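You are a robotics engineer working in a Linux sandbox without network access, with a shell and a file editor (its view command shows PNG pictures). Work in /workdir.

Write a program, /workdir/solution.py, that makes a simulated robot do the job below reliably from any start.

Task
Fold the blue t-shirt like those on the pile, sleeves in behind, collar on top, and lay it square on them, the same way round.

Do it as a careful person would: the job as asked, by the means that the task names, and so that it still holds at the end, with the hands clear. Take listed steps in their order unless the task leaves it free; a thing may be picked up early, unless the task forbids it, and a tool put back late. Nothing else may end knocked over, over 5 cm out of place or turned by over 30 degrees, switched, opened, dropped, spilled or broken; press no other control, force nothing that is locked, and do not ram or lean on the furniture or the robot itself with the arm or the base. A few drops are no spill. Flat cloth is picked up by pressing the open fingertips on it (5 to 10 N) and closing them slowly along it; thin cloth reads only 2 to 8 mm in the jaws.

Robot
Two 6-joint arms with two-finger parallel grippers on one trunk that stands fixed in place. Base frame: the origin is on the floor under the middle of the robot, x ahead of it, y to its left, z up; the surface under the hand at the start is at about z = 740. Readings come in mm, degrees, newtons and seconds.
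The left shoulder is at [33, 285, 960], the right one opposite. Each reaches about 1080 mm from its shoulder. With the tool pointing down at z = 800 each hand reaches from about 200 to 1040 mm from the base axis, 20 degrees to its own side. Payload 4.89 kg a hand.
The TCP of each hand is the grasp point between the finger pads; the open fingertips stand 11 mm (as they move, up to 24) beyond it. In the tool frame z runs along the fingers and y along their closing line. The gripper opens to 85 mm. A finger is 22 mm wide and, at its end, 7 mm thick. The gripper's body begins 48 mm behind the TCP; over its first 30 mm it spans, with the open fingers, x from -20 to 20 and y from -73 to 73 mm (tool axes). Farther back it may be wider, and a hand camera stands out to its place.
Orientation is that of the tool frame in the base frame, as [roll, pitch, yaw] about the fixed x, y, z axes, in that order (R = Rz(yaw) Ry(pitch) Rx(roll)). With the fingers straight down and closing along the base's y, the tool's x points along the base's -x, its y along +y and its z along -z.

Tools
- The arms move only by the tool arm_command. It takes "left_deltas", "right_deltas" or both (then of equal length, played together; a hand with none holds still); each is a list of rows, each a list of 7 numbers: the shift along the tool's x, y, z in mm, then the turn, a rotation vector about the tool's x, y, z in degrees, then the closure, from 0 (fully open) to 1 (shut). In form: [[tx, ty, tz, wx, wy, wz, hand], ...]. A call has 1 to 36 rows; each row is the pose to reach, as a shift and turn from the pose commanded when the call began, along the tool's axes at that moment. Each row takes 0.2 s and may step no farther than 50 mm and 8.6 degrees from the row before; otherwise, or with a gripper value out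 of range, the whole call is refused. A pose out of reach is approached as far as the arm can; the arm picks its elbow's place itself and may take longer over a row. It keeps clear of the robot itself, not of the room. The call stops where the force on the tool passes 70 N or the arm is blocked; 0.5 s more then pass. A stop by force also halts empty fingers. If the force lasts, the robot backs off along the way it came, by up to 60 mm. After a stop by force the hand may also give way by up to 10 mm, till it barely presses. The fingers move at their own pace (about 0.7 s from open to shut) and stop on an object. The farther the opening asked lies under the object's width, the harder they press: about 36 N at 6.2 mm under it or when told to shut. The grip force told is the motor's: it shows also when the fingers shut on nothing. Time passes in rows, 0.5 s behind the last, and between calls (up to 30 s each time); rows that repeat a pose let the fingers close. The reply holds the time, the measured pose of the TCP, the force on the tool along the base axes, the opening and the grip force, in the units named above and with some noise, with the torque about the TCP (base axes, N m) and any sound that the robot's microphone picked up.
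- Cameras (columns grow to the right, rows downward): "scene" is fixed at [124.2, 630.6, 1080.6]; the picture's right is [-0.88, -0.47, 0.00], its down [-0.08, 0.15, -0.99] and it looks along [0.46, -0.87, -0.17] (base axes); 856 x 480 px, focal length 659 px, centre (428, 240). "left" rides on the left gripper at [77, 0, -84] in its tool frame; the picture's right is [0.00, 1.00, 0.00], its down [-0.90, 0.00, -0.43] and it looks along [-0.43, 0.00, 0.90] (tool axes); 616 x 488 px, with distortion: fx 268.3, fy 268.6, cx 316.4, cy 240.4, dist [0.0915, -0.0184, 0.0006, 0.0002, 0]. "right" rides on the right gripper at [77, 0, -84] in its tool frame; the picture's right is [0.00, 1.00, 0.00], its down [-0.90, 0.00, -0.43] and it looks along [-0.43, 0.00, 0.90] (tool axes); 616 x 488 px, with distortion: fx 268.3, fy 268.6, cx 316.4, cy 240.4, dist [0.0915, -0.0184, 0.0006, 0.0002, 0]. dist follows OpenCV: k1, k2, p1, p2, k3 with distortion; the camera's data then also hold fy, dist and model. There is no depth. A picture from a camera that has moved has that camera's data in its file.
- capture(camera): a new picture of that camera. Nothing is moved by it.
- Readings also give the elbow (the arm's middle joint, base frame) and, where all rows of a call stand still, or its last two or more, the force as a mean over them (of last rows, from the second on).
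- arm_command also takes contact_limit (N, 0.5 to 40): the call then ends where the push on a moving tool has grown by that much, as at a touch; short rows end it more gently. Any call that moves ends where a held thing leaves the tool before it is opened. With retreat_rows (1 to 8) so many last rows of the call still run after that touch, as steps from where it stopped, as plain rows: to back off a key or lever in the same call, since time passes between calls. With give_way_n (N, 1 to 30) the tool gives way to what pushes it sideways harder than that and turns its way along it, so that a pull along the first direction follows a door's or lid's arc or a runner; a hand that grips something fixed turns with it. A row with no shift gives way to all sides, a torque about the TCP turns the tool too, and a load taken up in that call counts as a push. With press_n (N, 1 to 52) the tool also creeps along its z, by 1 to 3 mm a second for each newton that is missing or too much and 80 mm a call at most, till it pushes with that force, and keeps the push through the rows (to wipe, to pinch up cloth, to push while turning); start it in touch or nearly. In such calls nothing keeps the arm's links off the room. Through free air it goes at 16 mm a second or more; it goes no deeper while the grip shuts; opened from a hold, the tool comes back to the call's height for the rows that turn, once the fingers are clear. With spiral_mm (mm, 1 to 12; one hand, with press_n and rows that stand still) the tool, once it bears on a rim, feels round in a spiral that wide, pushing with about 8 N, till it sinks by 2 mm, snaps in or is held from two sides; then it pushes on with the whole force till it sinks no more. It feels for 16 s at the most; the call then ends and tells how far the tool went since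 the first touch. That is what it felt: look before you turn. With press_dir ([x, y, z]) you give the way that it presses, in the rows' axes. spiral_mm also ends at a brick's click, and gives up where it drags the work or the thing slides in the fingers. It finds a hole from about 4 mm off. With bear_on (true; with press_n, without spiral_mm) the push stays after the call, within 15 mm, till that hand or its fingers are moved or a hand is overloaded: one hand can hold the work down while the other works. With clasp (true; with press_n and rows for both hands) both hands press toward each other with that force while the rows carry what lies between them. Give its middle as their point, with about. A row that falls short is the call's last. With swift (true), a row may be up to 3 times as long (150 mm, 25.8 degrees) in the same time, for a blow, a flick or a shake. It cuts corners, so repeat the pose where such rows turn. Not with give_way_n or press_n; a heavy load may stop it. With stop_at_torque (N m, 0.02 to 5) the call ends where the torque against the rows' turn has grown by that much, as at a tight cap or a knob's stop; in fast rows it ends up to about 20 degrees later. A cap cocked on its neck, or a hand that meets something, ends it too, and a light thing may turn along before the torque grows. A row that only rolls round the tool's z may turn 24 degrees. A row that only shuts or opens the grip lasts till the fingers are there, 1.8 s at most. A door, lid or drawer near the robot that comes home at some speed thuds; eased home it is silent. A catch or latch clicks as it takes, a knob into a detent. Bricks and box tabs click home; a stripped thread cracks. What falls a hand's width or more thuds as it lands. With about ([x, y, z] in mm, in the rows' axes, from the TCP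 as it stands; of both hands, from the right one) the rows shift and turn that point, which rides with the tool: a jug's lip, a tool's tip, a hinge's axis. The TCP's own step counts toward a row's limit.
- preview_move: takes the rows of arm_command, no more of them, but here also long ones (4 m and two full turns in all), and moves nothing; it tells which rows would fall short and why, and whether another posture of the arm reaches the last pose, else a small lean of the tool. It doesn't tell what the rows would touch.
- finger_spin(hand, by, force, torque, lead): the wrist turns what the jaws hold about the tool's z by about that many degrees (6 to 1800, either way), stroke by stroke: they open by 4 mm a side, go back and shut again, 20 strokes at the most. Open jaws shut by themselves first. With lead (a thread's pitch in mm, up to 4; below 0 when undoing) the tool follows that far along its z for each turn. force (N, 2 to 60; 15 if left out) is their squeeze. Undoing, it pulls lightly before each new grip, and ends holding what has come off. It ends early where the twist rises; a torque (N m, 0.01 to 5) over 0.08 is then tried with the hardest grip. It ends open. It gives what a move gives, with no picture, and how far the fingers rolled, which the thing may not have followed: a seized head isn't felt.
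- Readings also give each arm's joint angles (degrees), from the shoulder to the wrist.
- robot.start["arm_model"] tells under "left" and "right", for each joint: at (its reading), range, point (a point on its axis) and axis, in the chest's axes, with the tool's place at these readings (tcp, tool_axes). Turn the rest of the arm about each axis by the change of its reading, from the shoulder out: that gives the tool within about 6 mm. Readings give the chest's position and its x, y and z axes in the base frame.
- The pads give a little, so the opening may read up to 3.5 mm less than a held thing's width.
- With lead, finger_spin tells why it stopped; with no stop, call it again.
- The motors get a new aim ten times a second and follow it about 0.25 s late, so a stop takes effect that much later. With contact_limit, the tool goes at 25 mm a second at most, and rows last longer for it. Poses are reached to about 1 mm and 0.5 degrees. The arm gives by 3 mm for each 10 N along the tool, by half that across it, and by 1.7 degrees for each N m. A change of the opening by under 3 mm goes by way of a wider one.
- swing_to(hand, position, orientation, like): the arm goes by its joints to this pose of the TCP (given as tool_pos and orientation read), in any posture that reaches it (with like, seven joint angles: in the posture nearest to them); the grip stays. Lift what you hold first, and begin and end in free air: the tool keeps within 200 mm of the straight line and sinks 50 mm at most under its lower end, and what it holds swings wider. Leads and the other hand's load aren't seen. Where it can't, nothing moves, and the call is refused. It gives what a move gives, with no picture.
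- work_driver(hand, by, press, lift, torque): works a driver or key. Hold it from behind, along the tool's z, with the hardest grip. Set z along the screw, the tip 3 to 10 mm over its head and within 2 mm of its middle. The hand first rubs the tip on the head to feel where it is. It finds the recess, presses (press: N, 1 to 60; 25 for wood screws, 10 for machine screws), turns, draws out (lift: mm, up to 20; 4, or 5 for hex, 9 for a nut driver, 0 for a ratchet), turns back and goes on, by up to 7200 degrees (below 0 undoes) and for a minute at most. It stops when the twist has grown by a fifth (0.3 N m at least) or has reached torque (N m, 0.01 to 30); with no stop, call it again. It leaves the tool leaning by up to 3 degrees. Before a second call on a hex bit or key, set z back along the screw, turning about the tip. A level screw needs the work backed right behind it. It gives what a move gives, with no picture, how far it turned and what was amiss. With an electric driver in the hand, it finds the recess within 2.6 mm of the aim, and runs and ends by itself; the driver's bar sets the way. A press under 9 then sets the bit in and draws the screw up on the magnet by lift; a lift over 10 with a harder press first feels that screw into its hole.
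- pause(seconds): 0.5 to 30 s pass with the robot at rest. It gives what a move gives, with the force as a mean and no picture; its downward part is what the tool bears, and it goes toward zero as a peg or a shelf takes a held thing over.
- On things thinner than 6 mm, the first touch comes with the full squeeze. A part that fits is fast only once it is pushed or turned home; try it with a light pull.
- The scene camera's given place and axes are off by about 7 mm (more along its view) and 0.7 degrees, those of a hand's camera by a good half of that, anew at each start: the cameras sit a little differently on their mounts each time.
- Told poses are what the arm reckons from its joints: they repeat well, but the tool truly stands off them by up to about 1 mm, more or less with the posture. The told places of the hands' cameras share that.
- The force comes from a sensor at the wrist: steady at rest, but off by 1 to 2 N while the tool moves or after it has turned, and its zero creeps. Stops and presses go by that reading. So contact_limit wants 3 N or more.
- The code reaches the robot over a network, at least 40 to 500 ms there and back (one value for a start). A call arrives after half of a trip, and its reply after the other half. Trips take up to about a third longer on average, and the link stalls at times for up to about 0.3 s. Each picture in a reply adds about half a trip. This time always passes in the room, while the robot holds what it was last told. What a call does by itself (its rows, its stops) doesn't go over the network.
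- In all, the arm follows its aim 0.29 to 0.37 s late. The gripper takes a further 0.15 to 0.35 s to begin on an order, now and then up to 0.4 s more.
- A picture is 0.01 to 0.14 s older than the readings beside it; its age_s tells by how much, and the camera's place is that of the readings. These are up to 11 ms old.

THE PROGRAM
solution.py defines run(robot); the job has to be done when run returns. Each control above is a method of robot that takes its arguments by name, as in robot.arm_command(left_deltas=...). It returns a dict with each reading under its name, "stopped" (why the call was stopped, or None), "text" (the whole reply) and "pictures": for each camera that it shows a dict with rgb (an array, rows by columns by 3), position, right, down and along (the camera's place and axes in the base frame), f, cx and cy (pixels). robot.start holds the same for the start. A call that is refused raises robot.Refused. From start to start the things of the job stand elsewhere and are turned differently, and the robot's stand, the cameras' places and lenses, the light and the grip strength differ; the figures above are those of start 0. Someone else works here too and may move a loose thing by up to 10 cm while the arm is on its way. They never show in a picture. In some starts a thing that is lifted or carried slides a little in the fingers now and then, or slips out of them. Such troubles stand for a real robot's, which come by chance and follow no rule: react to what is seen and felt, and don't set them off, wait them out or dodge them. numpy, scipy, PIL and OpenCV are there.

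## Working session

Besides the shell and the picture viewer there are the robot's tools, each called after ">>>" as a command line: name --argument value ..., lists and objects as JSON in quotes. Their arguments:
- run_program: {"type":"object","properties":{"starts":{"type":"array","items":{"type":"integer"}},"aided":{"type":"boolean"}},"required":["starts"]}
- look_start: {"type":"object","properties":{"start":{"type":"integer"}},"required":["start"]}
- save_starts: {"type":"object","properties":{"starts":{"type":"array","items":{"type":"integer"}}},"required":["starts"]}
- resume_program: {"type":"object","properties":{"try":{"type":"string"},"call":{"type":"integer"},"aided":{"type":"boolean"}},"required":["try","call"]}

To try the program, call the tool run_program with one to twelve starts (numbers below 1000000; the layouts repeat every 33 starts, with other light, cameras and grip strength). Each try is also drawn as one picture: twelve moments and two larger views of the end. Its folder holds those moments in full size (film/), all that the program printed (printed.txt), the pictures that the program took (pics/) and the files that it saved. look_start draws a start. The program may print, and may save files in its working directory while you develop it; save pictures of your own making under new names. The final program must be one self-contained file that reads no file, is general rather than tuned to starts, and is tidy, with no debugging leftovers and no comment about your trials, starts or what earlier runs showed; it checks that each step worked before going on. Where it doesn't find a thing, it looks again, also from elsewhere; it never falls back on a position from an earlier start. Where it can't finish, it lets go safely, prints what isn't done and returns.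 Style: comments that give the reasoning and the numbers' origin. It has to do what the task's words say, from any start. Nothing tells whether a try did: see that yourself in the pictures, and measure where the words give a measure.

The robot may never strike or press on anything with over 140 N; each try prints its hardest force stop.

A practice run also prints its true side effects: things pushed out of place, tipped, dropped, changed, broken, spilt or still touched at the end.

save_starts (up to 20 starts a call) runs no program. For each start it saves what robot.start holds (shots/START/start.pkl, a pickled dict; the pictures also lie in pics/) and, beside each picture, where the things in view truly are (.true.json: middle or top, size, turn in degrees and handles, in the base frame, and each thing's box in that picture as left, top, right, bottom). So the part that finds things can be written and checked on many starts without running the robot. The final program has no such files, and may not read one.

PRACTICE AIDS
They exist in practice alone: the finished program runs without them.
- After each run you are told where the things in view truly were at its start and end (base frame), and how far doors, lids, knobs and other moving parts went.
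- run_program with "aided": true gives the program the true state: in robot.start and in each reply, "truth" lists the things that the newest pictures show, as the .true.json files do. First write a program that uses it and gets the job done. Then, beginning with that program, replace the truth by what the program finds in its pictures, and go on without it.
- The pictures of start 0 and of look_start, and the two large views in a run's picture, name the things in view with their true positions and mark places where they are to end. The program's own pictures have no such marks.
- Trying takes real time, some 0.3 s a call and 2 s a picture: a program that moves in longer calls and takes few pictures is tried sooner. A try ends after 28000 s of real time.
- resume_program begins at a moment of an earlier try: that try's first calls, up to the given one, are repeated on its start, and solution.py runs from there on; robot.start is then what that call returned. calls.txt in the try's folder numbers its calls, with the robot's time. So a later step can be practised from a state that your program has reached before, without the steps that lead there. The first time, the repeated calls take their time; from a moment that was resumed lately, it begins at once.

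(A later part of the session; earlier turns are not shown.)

```bash
cd /workdir; ls; ls dev tmp; wc -l dev/*.py; cat tmp/dry2.py; cat tmp/dryall.sh
```

```text
dev
pics
runs
shots
solution.py
start0
tmp
dev:
dbg.py
e1.py
e10.py
e11.py
e12.py
e13.py
e14.py
e15.py
e16.py
e17.py
e2.py
e3.py
e4.py
e5.py
e6.py
e7.py
e8.py
e9.py
ecommon.py
fake.py
lib0.py
load.py
mk.sh
p0_head.py
p1_arm.py
p2_move.py
p3_see.py
p4_scene.py
p5_shirt.py
p6_hold.py
p7_job.py
vis0.py

tmp:
a.png
b.png
c.png
caps.py
corr021.pkl
dry.py
dry2.py
dryall.sh
fin.py
log.txt
maps
mkmap.py
mont.py
seq.py
show.py
t.py
t2.py
tab.py
   36 dev/dbg.py
   17 dev/e1.py
    9 dev/e10.py
   12 dev/e11.py
   15 dev/e12.py
    8 dev/e13.py
   17 dev/e14.py
    8 dev/e15.py
   29 dev/e16.py
   11 dev/e17.py
   22 dev/e2.py
   59 dev/e3.py
   22 dev/e4.py
   18 dev/e5.py
    6 dev/e6.py
   20 dev/e7.py
   21 dev/e8.py
   16 dev/e9.py
   43 dev/ecommon.py
   30 dev/fake.py
   52 dev/lib0.py
    9 dev/load.py
   80 dev/p0_head.py
   65 dev/p1_arm.py
  210 dev/p2_move.py
  140 dev/p3_see.py
   90 dev/p4_scene.py
   77 dev/p5_shirt.py
  177 dev/p6_hold.py
  272 dev/p7_job.py
   19 dev/vis0.py
 1610 total
"""dry2.py layouts...: plan the whole job with made-up outlines"""
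import sys,os; sys.path[:0]=['/workdir','/workdir/dev']
import solution as S,fake,numpy as np,pickle,time,traceback
from solution import *
def clip(o,lo,hi): return resample(np.clip(o,lo,hi),4)
d='/workdir/runs/022_start0/'; import glob
_s=pickle.load(open(sorted(glob.glob(d+'s[0-9]*.pk'))[1],'rb')); _p=np.array(pickle.load(open(sorted(glob.glob(d+'h*.pk'))[0],'rb'))['pts'][1][1])[:,:2]; _a=bearing(_p[0]-_p[1])+90; O1=Axes(_p.mean(0),_s['collar']+wrap(_a-_s['collar'],180)).local(_s['outline'])
os.makedirs(f'/tmp/dry{os.getpid()}'); os.chdir(f'/tmp/dry{os.getpid()}')
for n in map(int,sys.argv[1:]):
    if os.path.exists('log.txt'): os.remove('log.txt')
    M=pickle.load(open(f'maps/{n}.pkl','rb')); W={'o':M['heap'],'stage':0}
    def survey(s):
        s.map=Patch(M['c'],800,4.); s.top=M['top']; p=Folded.__new__(Folded); vars(p).update(M['pile']); p.axes=Axes(*p.axes); s.note_pile(p)
    def put_down(s,hold,*a,**k):
        PD(s,hold,*a,**k); mid=np.mean([s.body.tip(h)[:2] for h in HANDS],0); names=[f.name for f in traceback.extract_stack()]
        if 'open_out' in names:
            W['o']=Axes(mid-25*hold.forward,bearing(hold.forward)).world(O1)
        elif 'lay_by_hem' in names: W['a']=s.spot; W['l']=resample(PATTERN,4); W['o']=s.spot.world(W['l'])
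        elif 'fold' in names:
            f=W['a'].local(W['a'].origin+hold.forward)
            W['l']=clip(W['l'],[-88 if f[0]>.7 else -999,-9],[88 if f[0]<-.7 else 999,222 if f[1]<-.7 else 999]); W['o']=W['a'].world(W['l'])
    if 'PD' not in globals(): PD=Job.put_down
    Job.survey=survey; Job.put_down=put_down; Job.pictures=lambda s:[0]
    def see(s,near,d=560,h=4):
        if not s.view(near,d): print('  !! no view')
        return W['o'],False
    Job.see_shirt=see; Job.see_pile=lambda s:s.pile; Job.check_unmoved=lambda *a:None
    t=time.time()
    try: S.run(fake.Fake(n,vars(S)))
    except Exception as e: print('  EXC',traceback.format_exc()[-400:] if not isinstance(e,Setback) else e)
    L=open('log.txt').read().split('\n')
    print(n,'%.0fs'%(time.time()-t),*[l[6:] for l in L if l.startswith('#spot')],*[l.split()[2] for l in L if l.startswith('#hold')],[w for l in L for w in l.split() if w.startswith('t=')][-1])
    [print('   ',l[:230]) for l in [l for l in L if l.startswith('#why')][:2]]
os.system(f'rm -rf /tmp/dry{os.getpid()}')
cd /workdir/tmp; export OMP_NUM_THREADS=1 OPENBLAS_NUM_THREADS=1; echo ${@:-$(ls maps | sed 's/.pkl//' | sort -n)} | xargs -n1 -P2 sh -c 'python3 dry2.py $0 2>&1 | awk "/!!/{if(n++<1)print;next}{print}" | tail -6'
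```

```bash
cd /workdir/dev; cat p0_head.py p1_arm.py p2_move.py
```

```text
from collections import namedtuple
from itertools import combinations, product
from operator import itemgetter

import numpy as np
import cv2
from scipy import ndimage
from scipy.optimize import least_squares
from scipy.spatial import cKDTree
from scipy.spatial.transform import Rotation

HANDS = ("left", "right")
UP = np.array([0.0, 0.0, 1.0])
TABLE = 740.0       # height of the table, from the robot's description
TIP = 24.0          # shut fingertips stand this far beyond the TCP
FULL_OPEN = 85.0
CAMERA = np.array([77.0, 0.0, -84.0])       # a hand's camera, in tool axes from the TCP


def unit(v):
    v = np.asarray(v, float)
    return v / np.maximum(np.linalg.norm(v, axis=-1, keepdims=True), 1e-9)


def heading(degrees):
    return np.stack([np.cos(np.radians(degrees)), np.sin(np.radians(degrees))], -1)


def bearing(v):
    return float(np.degrees(np.arctan2(v[1], v[0])))


def cross(a, b):
    return a[..., 0] * b[..., 1] - a[..., 1] * b[..., 0]


def wrap(degrees, period=360.0):
    return (degrees + period / 2) % period - period / 2


def at(xy, height):
    """The point so high over the table."""
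    return np.array([xy[0], xy[1], TABLE + height])


def mirrored(u, v):
    return np.array([[u, v], [-u, v]], float)


class Axes:
    """A garment's own axes on the table: u across, v from the collar toward the hem."""

    def __init__(self, origin, collar):
        self.origin, self.collar = np.asarray(origin, float), collar
        self.u, self.v = heading(collar + 90), -heading(collar)

    def world(self, uv):
        uv = np.asarray(uv, float)
        return self.origin + uv[..., :1] * self.u + uv[..., 1:] * self.v

    def local(self, xy):
        return (np.asarray(xy, float) - self.origin) @ np.array([self.u, self.v]).T


class Setback(Exception):
    """A step did not work; the hands let go and the job is taken up afresh."""


def tool_frames(yaw, pitch=0.0, roll=0.0):
    """Tool pointing down, its camera side facing away from `yaw`, closing across `yaw`.
    Pitch swings the fingers toward `yaw` and keeps both tips level; roll swings them sideways."""
    angles = np.stack(np.broadcast_arrays(yaw, -np.asarray(pitch), roll), -1).astype(float)
    return Rotation.from_euler("ZYX", angles, degrees=True).as_matrix() @ np.diag([-1.0, 1.0, -1.0])


def tip_shortfall(opening):
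    """Open fingertips end short of shut ones, by 13 mm at full opening: they swing on links."""
    return 13.0 * (max(opening - 10.0, 0.0) / (FULL_OPEN - 10.0)) ** 2


class Arm:
    """Closed-form posture of one arm (elbow up, wrist ahead, as it starts) and balls that cover it."""

    # Balls on the hand, (x, y, z, radius) in tool axes from the TCP: fingers, their links, body,
    # wrist housing, camera, and a boss on the back that stands 52 mm off the axis.
    HAND = np.array([[0, 14, 2, 16], [0, -14, 2, 16], [0, 32, -42, 25], [0, -32, -42, 25],
                     [0, 0, -90, 42], [0, 0, -140, 42], [0, 0, -190, 42], [0, 0, -235, 45],
                     [0, 0, -270, 45], [80, 0, -92, 27], [-33, 14, -88, 24], [-33, -14, -88, 24]], float)
    RADII = np.r_[HAND[:, 3], [45] * 5, [48] * 4, [65] * 4]

    def __init__(self, model):
        point = np.array(model["point"], float) + model["chest"]
        axis = np.array(model["axis"], float)
        self.base = point[0]
        self.side = -np.sign(axis[0][2])                       # +1 left, -1 right
        in_plane = lambda v: np.linalg.norm(v - (v @ axis[1]) * axis[1])
        self.upper = in_plane(point[3] - point[1])
        self.fore = in_plane(point[4] - point[3])
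        self.offset = abs((point[5] - point[0]) @ axis[1])
        self.knuckle = abs((point[6] - point[5]) @ axis[5])
        self.hand = abs((np.array(model["tcp"]) + model["chest"] - point[5]) @ axis[6])

    def posture(self, tip, frames):
        """For fingertips at `tip` and each tool frame: reach to spare (mm), last joint (degrees),
        how squarely the wrist is bent (0 = singular) and the balls' centres."""
        x, z = frames[..., 0], frames[..., 2]
        tcp = tip - TIP * z
        wrist = tcp - self.hand * z
        d = wrist - self.base
        radius = np.maximum(np.hypot(d[:, 0], d[:, 1]), self.offset + 1)
        swing = np.arctan2(d[:, 1], d[:, 0]) + self.side * np.arcsin(self.offset / radius)
        ahead = np.stack([np.cos(swing), np.sin(swing), 0 * swing], -1)
        across = np.cross(UP, ahead)
        out = self.side * across
        knuckle = np.cross(z, across)
        bend = np.linalg.norm(knuckle, axis=-1)
        knuckle = unit(knuckle)
        inner = wrist - self.knuckle * knuckle
        end = inner + self.offset * out
        span = np.linalg.norm(end - self.base, axis=-1)
        line = (end - self.base) / span[:, None]
        along = np.minimum((span ** 2 + self.upper ** 2 - self.fore ** 2) / (2 * span), self.upper)
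        elbow = (self.base + along[:, None] * line
                 + np.sqrt(self.upper ** 2 - along ** 2)[:, None] * np.cross(line, across))
        spin = np.degrees(np.arctan2(np.sum(np.cross(knuckle, x) * z, -1), -np.sum(knuckle * x, -1)))
        links = [inner + 30 * knuckle, inner - 25 * knuckle, end - 70 * out, end - 20 * out, end + 20 * out]
        links += [end + k * (elbow - end) for k in (0.2, 0.4, 0.6, 0.8)]
        links += [elbow] + [elbow + k * (self.base - elbow) - self.offset * out for k in (0, 0.25, 0.5)]
        balls = np.concatenate([tcp[:, None] + self.HAND[:, :3] @ frames.transpose(0, 2, 1),
                                np.stack(links, 1)], 1)
        spare = np.minimum(self.upper + self.fore - span, np.minimum(span - 150, radius - self.offset - 60))
        return spare, self.side * spin, bend, balls


def gaps_between(balls_a, balls_b):
    """Least clearance between two arms for every pair of their postures."""
    a, b = balls_a.astype("f4"), balls_b.astype("f4")
    centre = a[:, 0].mean(0)
    a, b = (a - centre).reshape(-1, 3), (b - centre).reshape(-1, 3)
    d = np.sqrt(np.maximum((a * a).sum(1)[:, None] + (b * b).sum(1) - 2 * a @ b.T, 0))
    radii = Arm.RADII.astype("f4")
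    d = (d.reshape(len(balls_a), len(radii), -1) - radii[:, None]).min(1)
    return (d.reshape(len(balls_a), len(balls_b), -1) - radii).min(2)


class Stop:
    """A waypoint: for each hand a pose [x, y, z, yaw, lean x, lean y] of its fingertips. The lean is
    a wish; `kind` says how far the planner may depart from it. `speed` (mm/s) is for the way there."""

    # (pitch, roll) choices, and the cost of being 30 degrees off the wish. A pinch needs both
    # fingertips on the table, so it allows no roll; hanging cloth hardly cares how the hand leans.
    ANY = np.array([(p, r) for p in range(-84, 85, 12) for r in range(-84, 85, 12) if np.hypot(p, r) < 88], float)
    LEANS = {"pinch": (np.array([(p, 0) for p in range(-56, 57, 8)], float), 2.0),
             "low": (ANY, 1.0), "free": (ANY, 0.15)}

    def __init__(self, poses, kind="free", speed=230.0, name=None):
        self.poses, self.kind, self.speed, self.name = poses, kind, speed, name

    def leans(self, pose):
        """The leans to choose from, and what each costs."""
        if self.kind not in self.LEANS:
            return pose[None, 4:], np.zeros(1)
        choices, weight = self.LEANS[self.kind]
        leans = choices @ heading(pose[3] + np.array([0, 90]))
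        return leans, weight * ((leans - pose[4:]) ** 2).sum(1) / 900


def leaned(yaw, lean):
    """Tool frame for a yaw and a lean: the horizontal vector (degrees) that the fingers swing along."""
    lean = np.asarray(lean, float)
    tilt = np.stack([lean[..., 1], -lean[..., 0], 0 * lean[..., 0]], -1)
    return Rotation.from_rotvec(tilt, degrees=True).as_matrix() @ tool_frames(yaw)


class Body:
    """Plans and plays the moves of both arms."""

    IMPOSSIBLE = 1000.0

    def __init__(self, robot):
        self.robot = robot
        self.now = robot.start
        chest = np.array(robot.start["chest position"], float)
        self.arms = {h: Arm(dict(robot.start["arm_model"][h], chest=chest)) for h in HANDS}
        self.opening = {h: FULL_OPEN for h in HANDS}
        self.ground = lambda xy: np.full(xy.shape[:-1], TABLE)

    def frame(self, hand):
        return Rotation.from_euler("xyz", self.now[hand + "_orientation"], degrees=True).as_matrix()

    def tip(self, hand):
        return np.array(self.now[hand + "_tool_pos"]) + TIP * self.frame(hand)[:, 2]

    def unwound(self, hand, tip, yaw):
        """The same yaw, counted so that going straight to it never passes the last joint's stop."""
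        arm = self.arms[hand]
        ahead = bearing(tip - arm.base) + 12 * arm.side
        return ahead + wrap(yaw - ahead)

    def pose(self, hand):
        frame, tip = self.frame(hand), self.tip(hand)
        lean = unit(frame[:2, 2]) * np.degrees(np.arccos(np.clip(-frame[2, 2], -1, 1)))
        upright = leaned(0, lean).T @ frame
        yaw = np.degrees(np.arctan2(upright[0, 1], upright[0, 0]))
        joints = self.now[hand + "_joint angles"]
        rough = self.arms[hand].side * (joints[-1] - joints[0])
        return np.r_[tip, rough + wrap(yaw - rough), lean]

    def choices(self, hand, stop, pose, caution=0.0):
        """Cost and covering balls for the best leans of one hand at one waypoint. Plans for cloth that
        is yet to be laid take `caution`: it may come to lie 25 mm off."""
        arm, (leans, cost) = self.arms[hand], stop.leans(pose)
        spare, spin, bend, balls = arm.posture(pose[:3], leaned(pose[3], leans))
        rough = arm.side * (pose[3] - bearing(pose[:3] - arm.base)) - 12
        spin = rough + wrap(spin - rough)
        upper = balls[:, 2:-4]
        room = (upper[..., 2] - Arm.RADII[2:-4] - self.ground(upper[..., :2])).min(1)
        post = (np.hypot(balls[..., 0] - arm.base[0], balls[..., 1]) - Arm.RADII - 50).min(1)
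        lack = np.maximum.reduce([6 - spare, abs(spin) - 168, 100 * (0.3 - bend), 3 - room, -post])
        cost = (cost + (1 + 6 * caution) * (np.maximum(35 - spare, 0) / 20) ** 2 + (np.maximum(20 - room, 0) / 15) ** 2
                + np.where(lack > 0, self.IMPOSSIBLE + 20 * lack, 0))
        keep = np.argsort(cost)[:32]
        return cost[keep], leans[keep], balls[keep]

    def plan(self, stops, from_here=True):
        """Choose for each hand which way round its jaws stand, and its lean at every waypoint, so
        that all is in reach and clear (dynamic programming). Gives (cost, [(stop, poses)])."""
        hands, first = list(stops[0].poses), int(from_here)
        stops = [Stop({h: self.pose(h) for h in hands}, "start")] * first + list(stops)
        marks, steps = [0.0], [stops[0]]
        for i, (before, stop) in enumerate(zip(stops, stops[1:])):
            parts = int(max(np.linalg.norm(stop.poses[h][:3] - before.poses[h][:3]) for h in hands) // 140) + 1
            parts += 3 * (before.kind == "start")       # the wrists may turn far on this leg
            marks += [i + k / parts for k in range(1, parts + 1)]
            steps += [Stop(None, "free", stop.speed)] * (parts - 1) + [stop]
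        options = {h: [] for h in hands}
        for h in hands:
            for flip in (0,) if stops[-1].kind == "fixed" else (0, 180):
                poses = np.array([stop.poses[h] for stop in stops])
                poses[first:, 3] += self.unwound(h, poses[first, :3], poses[first, 3] + flip) - poses[first, 3]
                track = np.column_stack([np.interp(marks, range(len(stops)), column) for column in poses.T])
                options[h].append((track, [self.choices(h, step, pose, 1 - first) for step, pose in zip(steps, track)]))
        best = (np.inf, None)
        bound = lambda pair: sum(c[0][0] for _, table in pair for c in table[first:])
        for pair in sorted(product(*options.values()), key=bound):
            if bound(pair) >= best[0]:
                break
            cost, leans = self.cheapest_leans(steps, [table for _, table in pair])
            cost += sum(np.abs(np.diff(track[:, 3])).sum() for track, _ in pair) / 300
            if cost < best[0]:
                best = (cost, [(step, {h: np.r_[pair[k][0][i, :4], leans[i][k]] for k, h in enumerate(hands)})
                               for i, step in enumerate(steps)][first:])
        return best

    def cheapest_leans(self, steps, tables):
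        total, back, previous = 0.0, [], None
        for i, step in enumerate(steps):
            first = tables[0][i]
            second = tables[1][i] if len(tables) == 2 else (np.zeros(1), np.zeros((1, 2)), None)
            cost = first[0][:, None] + second[0]
            if second[2] is not None:
                gap = gaps_between(first[2], second[2])
                cost = cost + (np.maximum(35 - gap, 0) / 20) ** 2 + self.IMPOSSIBLE * (gap < 8)
            if step.kind == "start":
                cost = 0 * cost
            if previous is not None:
                change = [((old[:, None] - new[1]) ** 2).sum(2) / 1200 for old, new in zip(previous, (first, second))]
                half = total[:, None, :] + change[0][:, :, None]
                whole = half.min(0)[:, :, None] + change[1]
                back.append((half.argmin(0), whole.argmin(1)))
                total = whole.min(1)
            total = total + cost
            previous = (first[1], second[1])
        picks = [np.unravel_index(total.argmin(), total.shape)]
        for from_first, from_second in back[::-1]:
            b = from_second[picks[0]]
            picks.insert(0, (from_first[picks[0][0], b], b))
        return total.min(), [[table[i][1][pick[k]] for k, table in enumerate(tables)] for i, pick in enumerate(picks)]

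    def command(self, tracks, **options):
        """One call: for each hand a list of poses, at the opening last set for it."""
        rows = {}
        for hand, poses in tracks.items():
            origin, axes = np.array(self.now[hand + "_tool_pos"]), self.frame(hand)
            rows[hand + "_deltas"] = []
            for pose in poses:
                frame = leaned(pose[3], pose[4:])
                shift = axes.T @ (pose[:3] - TIP * frame[:, 2] - origin)
                turn = Rotation.from_matrix(axes.T @ frame).as_rotvec(degrees=True)
                rows[hand + "_deltas"].append([*map(float, shift), *map(float, turn), self.closure(hand)])
        self.now = self.robot.arm_command(**rows, **options)

    def closure(self, hand):
        return float(np.clip(1 - self.opening[hand] / FULL_OPEN, 0, 1))

    def play(self, route, until=None, **options):
        """Follow a planned route up to the waypoint of that name, and take that part off it."""
        part = []
        while route and not (part and until and part[-1][0].name == until):
            part.append(route.pop(0))
        hands = list(part[0][1])
        knots = {h: np.array([self.pose(h)] + [poses[h] for _, poses in part]) for h in hands}
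        # Rows last 0.2 s and may step 50 mm and 8.6 degrees.
        spans = np.full(len(part), 0.05)
        for h in hands:
            d = np.diff(knots[h], axis=0)
            spans = np.maximum.reduce([spans, np.linalg.norm(d[:, :3], axis=1) / [0.2 * s.speed for s, _ in part],
                                       (abs(d[:, 3]) + np.linalg.norm(d[:, 4:], axis=1)) / 8.3])
        clock = np.r_[0, np.cumsum(spans)]
        # Shorter first and last rows keep hanging cloth from swinging.
        count = int(np.ceil(clock[-1] + 1.0))
        pace = np.ones(count)
        pace[[0, -1]] = 0.5
        times = np.cumsum(pace) * clock[-1] / pace.sum()
        tracks = {h: np.column_stack([np.interp(times, clock, column) for column in knots[h].T]) for h in hands}
        begin = 0
        while begin < count:
            end = min(begin + 36, count)
            for h in hands:       # a rotation vector cannot tell half a turn or more
                far = np.flatnonzero(np.abs(tracks[h][begin:end, 3:] - tracks[h][begin, 3:]).sum(1) > 165)
                end = begin + far[0] if len(far) else end
            self.command({h: tracks[h][begin:end] for h in hands}, **options)
            if self.now["stopped"] or max(np.linalg.norm(self.tip(h) - tracks[h][end - 1, :3]) for h in hands) > 15:
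                return False
            begin = end
        return True

    def grip(self, openings, rows=1, shifts=None, **options):
        """Move the fingers in so many equal steps, while the hands make the given shifts (base axes)."""
        deltas = {}
        for hand, opening in openings.items():
            before = np.r_[np.zeros(6), self.closure(hand)]
            self.opening[hand] = opening
            shift = self.frame(hand).T @ shifts[hand] if shifts else np.zeros(3)
            deltas[hand + "_deltas"] = np.linspace(before, np.r_[shift, 0, 0, 0, self.closure(hand)], rows + 1)[1:].tolist()
        self.now = self.robot.arm_command(**deltas, **options)

    def viewpoint(self, hand, target, distance, yaw, aside):
        """Pose that has `target` in the middle of the finger-free part of the picture, from as
        nearly above `target + aside` as the arm reaches."""
        arm = self.arms[hand]
        home = unit(arm.base[:2] - target[:2])
        best = (np.inf, None)
        for slant in range(-24, 60, 4):
            ray = unit(np.r_[-aside / distance - np.tan(np.radians(slant)) * home, -1])
            # That middle lies 10 degrees off the fingers' direction.
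            lean = unit(ray[:2]) * np.degrees(np.arccos(-ray[2])) - 10 * heading(yaw)
            tip = target - distance * ray - leaned(yaw, lean) @ (CAMERA - [0, 0, TIP])
            pose = np.r_[tip, self.unwound(hand, tip, yaw), lean]
            cost = self.choices(hand, Stop(None, "fixed"), pose)[0][0] + abs(slant) / 8
            if cost < best[0]:
                best = (cost, pose)
        return best[1]
```

```bash
cd /workdir/dev; cat p6_hold.py p7_job.py
```

```text
OPENING = 44.0      # jaws before a pinch: the inner finger INSET inside the edge, the outer one clear of it
INSET = 28.0
TRAIL = 30.0
RISE = 0.42
TAPER = (6, 16)
GRIP_U = 56.0

# The inner finger comes down on `point` and stays there, so that the garment is not dragged; the
# outer one slides in from the bearing `outward`, which may be varied by `slack` to gain reach.
Pinch = namedtuple("Pinch", "point outward slack")
# Where both hands' fingertips go next, at one height or each at its own, and by how many degrees
# they trail behind the hands there.
Leg = namedtuple("Leg", "points height kind speed name trail", defaults=("low", 150.0, None, 0.0))


class Hold:
    """The planned route on which two hands pinch the cloth, carry it along legs and rise again."""

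    def __init__(self, body, pinches, legs, level=0.0, stiff=False, from_here=True):
        self.cost, self.route = np.inf, None
        self.forward = unit(np.mean(legs[-1].points, 0) - np.mean(legs[-2].points, 0))
        legs = legs + [Leg(legs[-1].points + 25 * self.forward, legs[-1].height + 70, trail=legs[-1].trail)]
        held = np.array([pinch.point for pinch in pinches])
        rough = awkwardness(body, [(held, 0)] + [leg[:2] for leg in legs])
        for k in np.argsort(rough):
            if rough[k] > min(rough) + (3 if self.cost < body.IMPOSSIBLE else 8):
                break
            hands = HANDS[::1 - 2 * k]
            ways = np.array([self.easiest_way(body, h, pinch) for h, pinch in zip(hands, pinches)])
            stops = self.stops(hands, held, ways, legs, level)
            cost, route = body.plan(stops, from_here)
            if stiff and cost < body.IMPOSSIBLE:
                cost, route = cost, body.plan(self.untwisted(stops, route), from_here)[1]
            cost += sum(((way - pinch.outward) / 30) ** 2 for way, pinch in zip(ways, pinches))
            if cost < self.cost:
                self.cost, self.route = cost, route
                self.shifts = {h: np.r_[-OPENING / 2 * heading(way), 0] for h, way in zip(hands, ways)}
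        for stop, poses in self.route:
            for pose in poses.values():     # a leaning fingertip, 22 mm wide, comes down with its corner
                pose[2] += 11 * np.sin(np.radians(np.linalg.norm(pose[4:]))) * (stop.name in ("down", "laid"))

    @staticmethod
    def easiest_way(body, hand, pinch):
        """A pinching hand can lean only across its closing line, so far away that line must turn."""
        def cost(way):
            tip = at(pinch.point + OPENING / 2 * heading(way), 0)
            poses = [np.r_[tip, body.unwound(hand, tip, way + turn), 0, 0] for turn in (90, -90)]
            return (((way - pinch.outward) / 30) ** 2
                    + 2 * min(body.choices(hand, Stop(None, "pinch"), pose)[0][0] for pose in poses))

        return min(pinch.outward + np.linspace(-1, 1, 9) * pinch.slack, key=cost)

    def stops(self, hands, held, ways, legs, level):
        """Both hands turn with the line between them, and never the way round that crosses the arms."""
        sides = np.array([1, -1] if hands == HANDS else [-1, 1])

        def stop(points, height, turn, trail, *rest):
            places = zip(hands, points, height + np.zeros(2), ways + 90 + turn)
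            return Stop({h: np.r_[at(p, z), yaw, -trail * self.forward] for h, p, z, yaw in places}, *rest)

        def state(points, height):
            line = sides @ points
            return np.r_[np.mean(points, 0), 90 + wrap(bearing(line) - 90), np.linalg.norm(line), height + np.zeros(2)]

        jaws = held + OPENING / 2 * heading(ways)
        stops = [stop(jaws, level + 90, 0, 0, "pinch", 230.0, "over"),
                 stop(jaws, level + 3 - tip_shortfall(OPENING), 0, 0, "pinch", 120.0, "down")]
        first = before = state(held, level)
        for leg in legs:
            after = state(leg.points, leg.height)
            for step in np.linspace(before, after, int(abs(after[2] - before[2]) // 35) + 2)[1:]:
                points = step[:2] + np.outer(sides, heading(step[2])) * step[3] / 2
                stops.append(stop(points, step[4:], step[2] - first[2], leg.trail, leg.kind, leg.speed))
            stops[-1].name, before = leg.name, after
        return stops

    def width(self):
        left, right = (self.route[-1][1][h][:2] for h in HANDS)
        return np.linalg.norm(left - right)

    def narrow(self, width, until=None):
        """Bring the hands to no more than this far apart, up to the waypoint of that name."""
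        for stop, poses in self.route:
            line = poses["left"][:2] - poses["right"][:2]
            step = unit(line) * max(np.linalg.norm(line) - width, 0) / 2
            poses["left"][:2] -= step
            poses["right"][:2] += step
            if until and stop.name == until:
                break

    @staticmethod
    def untwisted(stops, route):
        """A thick packet would be wrung if the hands pitched while they hold it, so they wish for
        the pitch that the hardest waypoint needs from the pinch on."""
        for h in HANDS:
            pitch = max((poses[h][4:] @ heading(poses[h][3]) for stop, poses in route if stop.poses), key=abs)
            for stop, poses in route:
                if stop.poses:
                    stop.poses[h][4:] += pitch * heading(poses[h][3])
        return stops


def awkwardness(body, path):
    """A quick guess at what a hold costs, for each way of sharing it between the hands. `path`
    lists (pair of points, height); the pairs may be whole arrays of candidates."""
    bases = np.array([body.arms[h].base[:2] for h in HANDS])
    costs = [0.0, 0.0]
    for k, order in enumerate((1, -1)):
        for points, height in path:
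            points = points[..., ::order, :]
            # Upright hands reach 920 mm and leaning ones 1060, less above the shoulders.
            far = np.linalg.norm(points - bases, axis=-1) + 0.15 * np.maximum(height - 220, 0)
            reach = np.maximum([(far - 860) / 100, (far - 1020) / 15, (380 - points[..., 0]) / 70], 0)
            uncrossed = cross(unit(points - bases), unit(points[..., :1, :] - points[..., 1:, :])).max(-1)
            costs[k] = costs[k] + ((reach ** 2).sum((0, -1)) + (np.maximum(0.8 - uncrossed, 0) / 0.3) ** 2) / len(path)
    return costs


def laying(pinches, ends, way, length=410.0):
    """Lift cloth until it hangs free, then draw it down along `way`. The hands go a little faster
    than they sink, so that what already lies on the table is pulled smooth."""
    return pinches, [Leg(np.array([pinch.point for pinch in pinches]), 100, speed=200.0),
                     Leg(ends - length * way, length + 20, "free", 230.0, "hung"),
                     Leg(ends - (length - 25) * way, length - 15, "free", 230.0),
                     Leg(ends - 80 * way, 50, speed=230.0, trail=TRAIL),
                     Leg(ends, 8, speed=120.0, name="laid", trail=TRAIL)]


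def hem_lay(pinches, place, face_up):
    """A taut hem puts the pinches at most 300 mm apart. Swapping their ends turns the shirt over."""
    return laying(pinches, place.world(mirrored(-150 if face_up else 150, HEM[1] - 12)), place.v)


def folding(axes, starts, ends, outward, slack, drop):
    """Turn an edge over, on an arc flatter than the half circle so that the rest is not pulled along."""
    starts, ends = axes.world(starts), axes.world(ends)
    height = RISE * np.linalg.norm(ends - starts, axis=1)
    legs = []
    for angle in np.radians([45, 90, 135, 180]):
        part = (1 - np.cos(angle)) / 2
        legs.append(Leg(starts + part * (ends - starts), part * drop + height * np.sin(angle), trail=part * TRAIL))
    return [Pinch(p, bearing(outward), slack) for p in starts], legs[:-1] + [legs[-1]._replace(name="laid")]


def side_fold(axes, cuff, corner, half_width):
    """Sleeve and hem corner go in together. The fold runs narrower toward the hem, so that the
    lower half later hides behind the upper. The bend itself takes up about 12 mm."""
    side = np.sign(cuff[0])
    starts = np.array([cuff - [side * INSET, 0], corner - [side * INSET, 20]])
    lines = side * (half_width - np.array(TAPER))
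    ends = np.column_stack([2 * lines - starts[:, 0] + side * 12, starts[:, 1]])
    return folding(axes, starts, ends, side * axes.u, 80, 12)


def hem_fold(axes, hem_points, length):
    """The hem goes up behind the shoulders. The thick bend takes up about 20 mm."""
    starts = hem_points - [0, INSET]
    ends = np.column_stack([starts[:, 0], 2 * length - starts[:, 1] + 20])
    return *folding(axes, starts, ends, axes.v, 40, 20), 2.0


def stacking(axes, length, pile, short=0.0):
    """Hang the packet up by its fold, which pins all flaps, set its collar on the pile's collar
    and lower it toward the pile's fold: that turns it face up. `axes` start at its collar."""
    held = axes.world(mirrored(GRIP_U, length - 32))
    hang = length - 6
    over_pile = lambda v: pile.axes.world(mirrored(-GRIP_U, v + short - length / 2))
    legs = [Leg(held - 0.3 * hang * axes.v, 0.68 * hang),
            Leg(held - 0.8 * hang * axes.v, hang + 20),
            Leg(held - 0.8 * hang * axes.v, hang + pile.height + 40, name="hung"),
            Leg(over_pile(-4), hang + pile.height + 40, speed=180.0, name="above"),
            Leg(over_pile(-4), hang + pile.height, speed=100.0),
            Leg(over_pile(0.53 * hang), 0.62 * hang + pile.height, speed=120.0, trail=TRAIL / 2),
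            Leg(over_pile(hang - 16), pile.height + 19, speed=120.0, name="laid", trail=TRAIL)]
    return [Pinch(p, axes.collar + 180, 24) for p in held], legs, 5.0, True


class Job:
    def __init__(self, robot):
        self.robot, self.body = robot, Body(robot)
        self.corrections = {h: np.zeros(6) for h in HANDS}
        self.pile = self.map = self.top = self.room = self.spot = None

    # ---- looking

    def pictures(self):
        return [View(self.robot.capture(camera=h)["pictures"][h], h, self.corrections[h]) for h in HANDS]

    def view(self, target, distance, aside=130.0, apart=0.0, ahead=None, turns=(0, 0)):
        """Both cameras look at `target` (or at points `apart` to each side of it), each from its own side."""
        body = self.body
        ahead = bearing(target) if ahead is None else ahead
        for extra in (0, 60, 120):
            left = heading(ahead + 90)
            cost, route = body.plan([Stop({h: body.viewpoint(h, at(target + s * apart * left, 0), distance,
                                                             ahead + turn, s * (aside + extra) * left)
                                           for h, s, turn in zip(HANDS, (1, -1), turns)}, "fixed")])
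            if cost < body.IMPOSSIBLE:
                body.opening = {h: FULL_OPEN for h in HANDS}
                self.go(route)
                return self.pictures()
        return []

    def survey(self):
        """Find the blue things, then look at them from several sides: that corrects the cameras'
        places, and gives the pile and the free part of the table."""
        views = [View(self.robot.start["pictures"][h], h) for h in HANDS]
        patch = Patch((650, 0), 800, 4.0)
        for elsewhere in ((600, 0), (550, 350), (550, -350), None):
            blue = opened(np.any([view.colours(patch, 30.0)[1] for view in views], 0), 8)
            blue = patch.xy[blue & (patch.xy[..., 0] > 200)]        # the arms have light blue caps
            if len(blue) > 1000:
                break
            if elsewhere is None:
                raise Setback("no blue shirts are to be seen")
            views += self.view(np.array(elsewhere, float), 600)
        middle = blue.mean(0)
        ahead = wrap(bearing(np.linalg.eigh(np.cov(blue.T))[1][:, 0]), 180)
        views += self.view(middle + 60 * heading(ahead), 600, 60, 150, ahead)
        for distance, aside, turn in ((430, 20, -80), (430, 60, 75), (380, 0, -150), (380, 0, 0)):
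            views += self.view(middle, distance, aside, 150, ahead, (turn, -turn))
        self.corrections = calibrate(views, middle)
        for view in views:
            view.position, view.axes = view.corrected(self.corrections[view.camera])
        self.map = Patch(middle, 800, 4.0)
        pile = find_pile(views, self.map)
        if pile is None:
            raise Setback("the pile of folded shirts is not to be seen")
        self.top = table_top(views, self.map, pile.axes.origin)
        self.note_pile(pile)

    def note_pile(self, pile):
        """Work out the free table, and the heights that hands and arms must keep above."""
        self.pile, patch = pile, self.map
        under_pile = patch.fill(pile.corners(12))
        free = self.top & ~under_pile
        self.room = (ndimage.distance_transform_edt(free) - ndimage.distance_transform_edt(~free)) * patch.step
        # Whatever is not bare table counts as 70 mm high, except the gap between table and robot.
        behind_edge = np.any([patch.sample(self.top, k * patch.xy) for k in np.linspace(0.3, 0.94, 17)], 0)
        things = cv2.dilate((under_pile | (behind_edge & ~self.top)).astype("u1"), disc(24 / patch.step))
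        heights = TABLE + things * max(70.0, pile.height + 10)
        self.body.ground = lambda xy: patch.sample(heights, xy)

    def see_shirt(self, near, distance=560.0, height=4.0):
        """The loose shirt's outline, and whether its print shows."""
        for _ in range(4):
            views = self.view(near, distance)
            for view in views:
                view.hide(np.array([at(c, h) for c in self.pile.corners(14) for h in (0, self.pile.height)]))
            patch = Patch(near, 480, 2.0)
            cloth, white, seen = silhouette(views, patch, height)
            cloth = opened(cloth, 2) & (self.map.sample(self.room, patch.xy) > -60)
            found = max(blobs(cloth, 3000), key=np.sum, default=None)
            if found is not None:
                outline = patch.outline(found)
                cut = patch.sample(cv2.dilate((~seen).astype("u1"), disc(3)), outline) > 0
                cut &= ~patch.sample(patch.fill(self.pile.corners(50)), outline)
                if cut.sum() < 3:
                    return outline, (white & found).sum() > 500
                near = outline.mean(0)
            distance = min(distance + 80, 700)
        raise Setback("the loose shirt is not to be seen")

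    # ---- choosing places on the table

    def best_place(self, footprint, paths_for, cost_of):
        """Where to lay something down. All places are rated by room and by a guess at the holds that
        follow; the best are planned in full, the more of them the harder they turn out."""
        def cramped(axes):
            return (np.maximum(45 - self.map.sample(self.room, axes.world(footprint)).min(-1), 0) / 14) ** 2

        def rated(middle, collar):
            place = Axes(Axes(middle, collar).world(-footprint.mean(0)), collar)
            return 8 * cramped(place) + cost_of(place), middle, place

        cells = self.map.xy[::5, ::5][self.room[::5, ::5] > 130]
        middles, collars = np.repeat(cells, 36, 0), np.tile(np.arange(0.0, 360, 10), len(cells))
        axes = Axes(Axes(middles[:, None], collars[:, None]).world(-footprint.mean(0)), collars[:, None])
        guesses = cramped(axes) + sum(np.minimum(*awkwardness(self.body, path)) for path in paths_for(axes))
        best = (np.inf,)
        for tried in range(1, 13):
            k = guesses.argmin()
            best = min(best, rated(middles[k], collars[k]), key=itemgetter(0))
            if best[0] < 14 * tried:
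                return best[2]
            guesses[(np.linalg.norm(middles - middles[k], axis=1) < 70) & (abs(wrap(collars - collars[k])) < 15)] = np.inf
        for _ in range(3):      # at the limit of reach a small shift or turn may do it
            for step in np.vstack([np.diag([20, 20, 7]), -np.diag([20, 20, 7])]):
                if best[0] > self.body.IMPOSSIBLE:
                    best = min(best, rated(best[1] + step[:2], best[2].collar + step[2]), key=itemgetter(0))
        return best[2]

    def fold_cost(self, place):
        """What the folds and the way to the pile would cost with the shirt flat in this place."""
        width, length = self.pile.size
        steps = [side_fold(place, CUFF * [side, 1], HEM * [side, 1], width / 2) for side in (1, -1)]
        steps += [hem_fold(place, mirrored(48, HEM[1]), length), stacking(place, length, self.pile, self.short(length))[:3]]
        return sum(Hold(self.body, *step, from_here=False).cost for step in steps)

    def short(self, length):
        """By how much the hands fall short of hanging the packet over the pile's collar."""
        for short in np.arange(0.0, 100, 3):
            points = self.pile.axes.world(mirrored(GRIP_U, short - length / 2 - 4))
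            poses = [np.r_[at(p, length + self.pile.height + 34), self.pile.axes.collar + 90, 0, 0] for p in points]
            if all(self.body.choices(h, Stop(None), pose)[0][0] < self.body.IMPOSSIBLE for h, pose in zip(HANDS, poses)):
                return short
        return 0.0

    def choose_spot(self, pinches=None, face_up=False):
        """Where the shirt should lie face down, laid there by these pinches at its hem."""
        length = self.pile.size[1]

        def paths_for(axes):
            corners = lambda v: axes.world(mirrored(-HEM[0] if face_up else HEM[0], v))
            taken = [(np.array([pinch.point for pinch in pinches]), 0)] if pinches else []
            return [taken + [(corners(0), 430), (corners(HEM[1]), 0)],
                    *[[(axes.world(np.array([CUFF, HEM]) * [side, 1]), 0)] for side in (1, -1)],
                    [(axes.world(mirrored(GRIP_U, v)), 0) for v in (HEM[1] + 30, 80)],
                    [(axes.world(mirrored(GRIP_U, length)), 0), (self.pile.axes.world(mirrored(-GRIP_U, length)), 0)]]

        def cost_of(place):
            own = [Pinch(p, place.collar + turn, 60) for p, turn in zip(place.world(mirrored(*HEM - 20)), (135, -135))]
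            return self.fold_cost(place) + Hold(self.body, *hem_lay(pinches or own, place, face_up), from_here=False).cost

        self.spot = self.best_place(np.vstack([PATTERN[::3], mirrored(50, -25)]), paths_for, cost_of)

    # ---- handling

    def go(self, route, until=None):
        if not self.body.play(route, until):
            raise Setback(f"a move fell short ({self.body.now['stopped'] or 'out of reach'})")

    def take(self, hold):
        body = self.body
        if hold.cost >= body.IMPOSSIBLE:
            raise Setback("the cloth is out of reach")
        body.opening = {h: OPENING for h in HANDS}
        self.go(hold.route, "over")
        self.go(hold.route, "down")
        for h in HANDS:
            body.grip({h: 0.0}, 6, hold.shifts, press_n=6.5, press_dir=(-body.frame(h)[2]).tolist())
        self.check_held()

    def check_held(self):
        """Two layers of this cloth read 1.4 mm or more; empty jaws read 0."""
        if min(self.body.now[h + "_gripper_width"] for h in HANDS) < 0.6:
            raise Setback("a hand holds no cloth")

    def carry(self, hold, until):
        self.go(hold.route, until)
        self.check_held()

    def tauten(self, most):
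        """Move the hands apart until the cloth pulls, and give the width at which it is just taut."""
        body = self.body
        line = body.tip("left") - body.tip("right")
        step = np.r_[unit(line), 0, 0, 0] * (most - np.linalg.norm(line)) / 2
        body.play([(Stop(None, speed=25.0), {h: body.pose(h) + s * step for h, s in zip(HANDS, (1, -1))})], contact_limit=3)
        return np.linalg.norm(body.tip("left") - body.tip("right")) - 8

    def put_down(self, hold):
        """The hands move on while they open, so that the rear finger does not push the cloth back."""
        self.carry(hold, "laid")
        shifts = {h: 15 * np.r_[hold.forward, abs(self.body.frame(h)[2, 1])] for h in HANDS}
        self.body.grip({h: 30.0 for h in HANDS}, 3, shifts)
        self.go(hold.route)

    # ---- the steps

    def corner_pinches(self, shirt, corners):
        return [Pinch(c - INSET * heading(shirt.outward(c)), shirt.outward(c), 60) for c in corners]

    def open_out(self, shirt):
        """Hang a crumpled shirt up by its two farthest tips and draw it out on the table."""
        body = self.body
        tips = shirt.tips()
        if cross(tips[0] - tips[1], shirt.outline.mean(0) - tips[1]) < 0:
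            tips = tips[::-1]       # so the side that lies on top stays on top
        pinches = self.corner_pinches(shirt, tips)
        half = min(np.linalg.norm(tips[0] - tips[1]), 440) / 2
        # The hem comes to lie 270 to 390 mm behind the hands, askew to one side or the other.
        hems = [np.array([(30, 385), (-205, 272)]), np.array([(205, 272), (-30, 385)])]
        footprint = resample(np.array([(170, -10), *hems[1], *hems[0], (-170, -10)], float)[[0, 1, 3, 2, 4, 5]], 30)
        lay = lambda place: laying(pinches, place.world(mirrored(half, 0)), -place.v, 390.0)

        def paths_for(axes):
            first = [(tips, 0), (axes.world(mirrored(half, 390)), 410), (axes.world(mirrored(half, 0)), 0)]
            return [first] + [[(axes.world(hem), 0), (self.spot.world(mirrored(*HEM)), 0)] for hem in hems]

        def cost_of(place):
            onward = sum(min(awkwardness(body, path)) for path in paths_for(place)[1:])
            return Hold(body, *lay(place), from_here=False).cost + 8 * onward

        return self.hang_and_lay(Hold(body, *lay(self.best_place(footprint, paths_for, cost_of))), 40)

    def hang_and_lay(self, hold, slack):
        """The route is planned for the widest hold; the cloth is lifted `slack` narrower, then pulled taut."""
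        most = hold.width()
        self.take(hold)
        hold.narrow(most - slack, "hung")
        self.carry(hold, "hung")
        hold.narrow(self.tauten(most + 8))
        self.put_down(hold)
        return np.mean([self.body.tip(h)[:2] for h in HANDS], 0) - 200 * hold.forward

    def lay_by_hem(self, shirt):
        """Hung by its hem corners the shirt falls straight; lay it face down on the chosen spot."""
        pinches = self.corner_pinches(shirt, shirt.axes.world(shirt.hem_corners()))
        self.choose_spot(pinches, shirt.face_up)
        return self.hang_and_lay(Hold(self.body, *hem_lay(pinches, self.spot, shirt.face_up)), 45)

    def follow(self, shirt, untouched, height):
        """Look again after a fold; the part of the outline that was left alone tells any shift."""
        outline, face_up = self.see_shirt(shirt.middle, 500.0, height)
        local = shirt.local()
        return Shirt(outline, face_up, align(local[untouched(*local.T)], outline, shirt.axes, scale=5.0)[0])

    def turn_over(self, step):
        hold = Hold(self.body, *step)
        self.take(hold)
        self.put_down(hold)

    def fold(self, shirt):
        width, length = self.pile.size
        shirt.centre()
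        for side in (1, -1):
            cuff = shirt.edge(np.array([0, CUFF[1] - 15]), (side, 0))
            corner = shirt.extreme((side, 1))
            corner = shirt.edge(np.array([0, corner[1] - 20]), (side, 0)) + [0, 20]
            self.turn_over(side_fold(shirt.axes, cuff, corner, width / 2))
            shirt = self.follow(shirt, lambda u, v: (side * u < 0) | ((side * u < 65) & (v < 100)), 7.0)
        hem = np.array([shirt.edge(np.array([u, 0]), (0, 1)) for u in (48, -48)])
        self.turn_over(hem_fold(shirt.axes, hem, length - 2))
        return self.follow(shirt, lambda u, v: v < length - 60, 14.0)

    def stack(self, packet):
        axes, size = fit_box(packet.outline, packet.axes.collar)
        hold = Hold(self.body, *stacking(Axes(axes.world((0, -size[1] / 2)), axes.collar), size[1], self.pile, self.short(size[1])))
        self.take(hold)
        self.carry(hold, "hung")
        self.carry(hold, "above")
        self.put_down(hold)

    def see_pile(self):
        near = self.pile.axes.origin
        views = self.view(near, 420, ahead=self.pile.axes.collar) + self.view(near, 420, turns=(-70, 70))
        return Folded(views, near)
```

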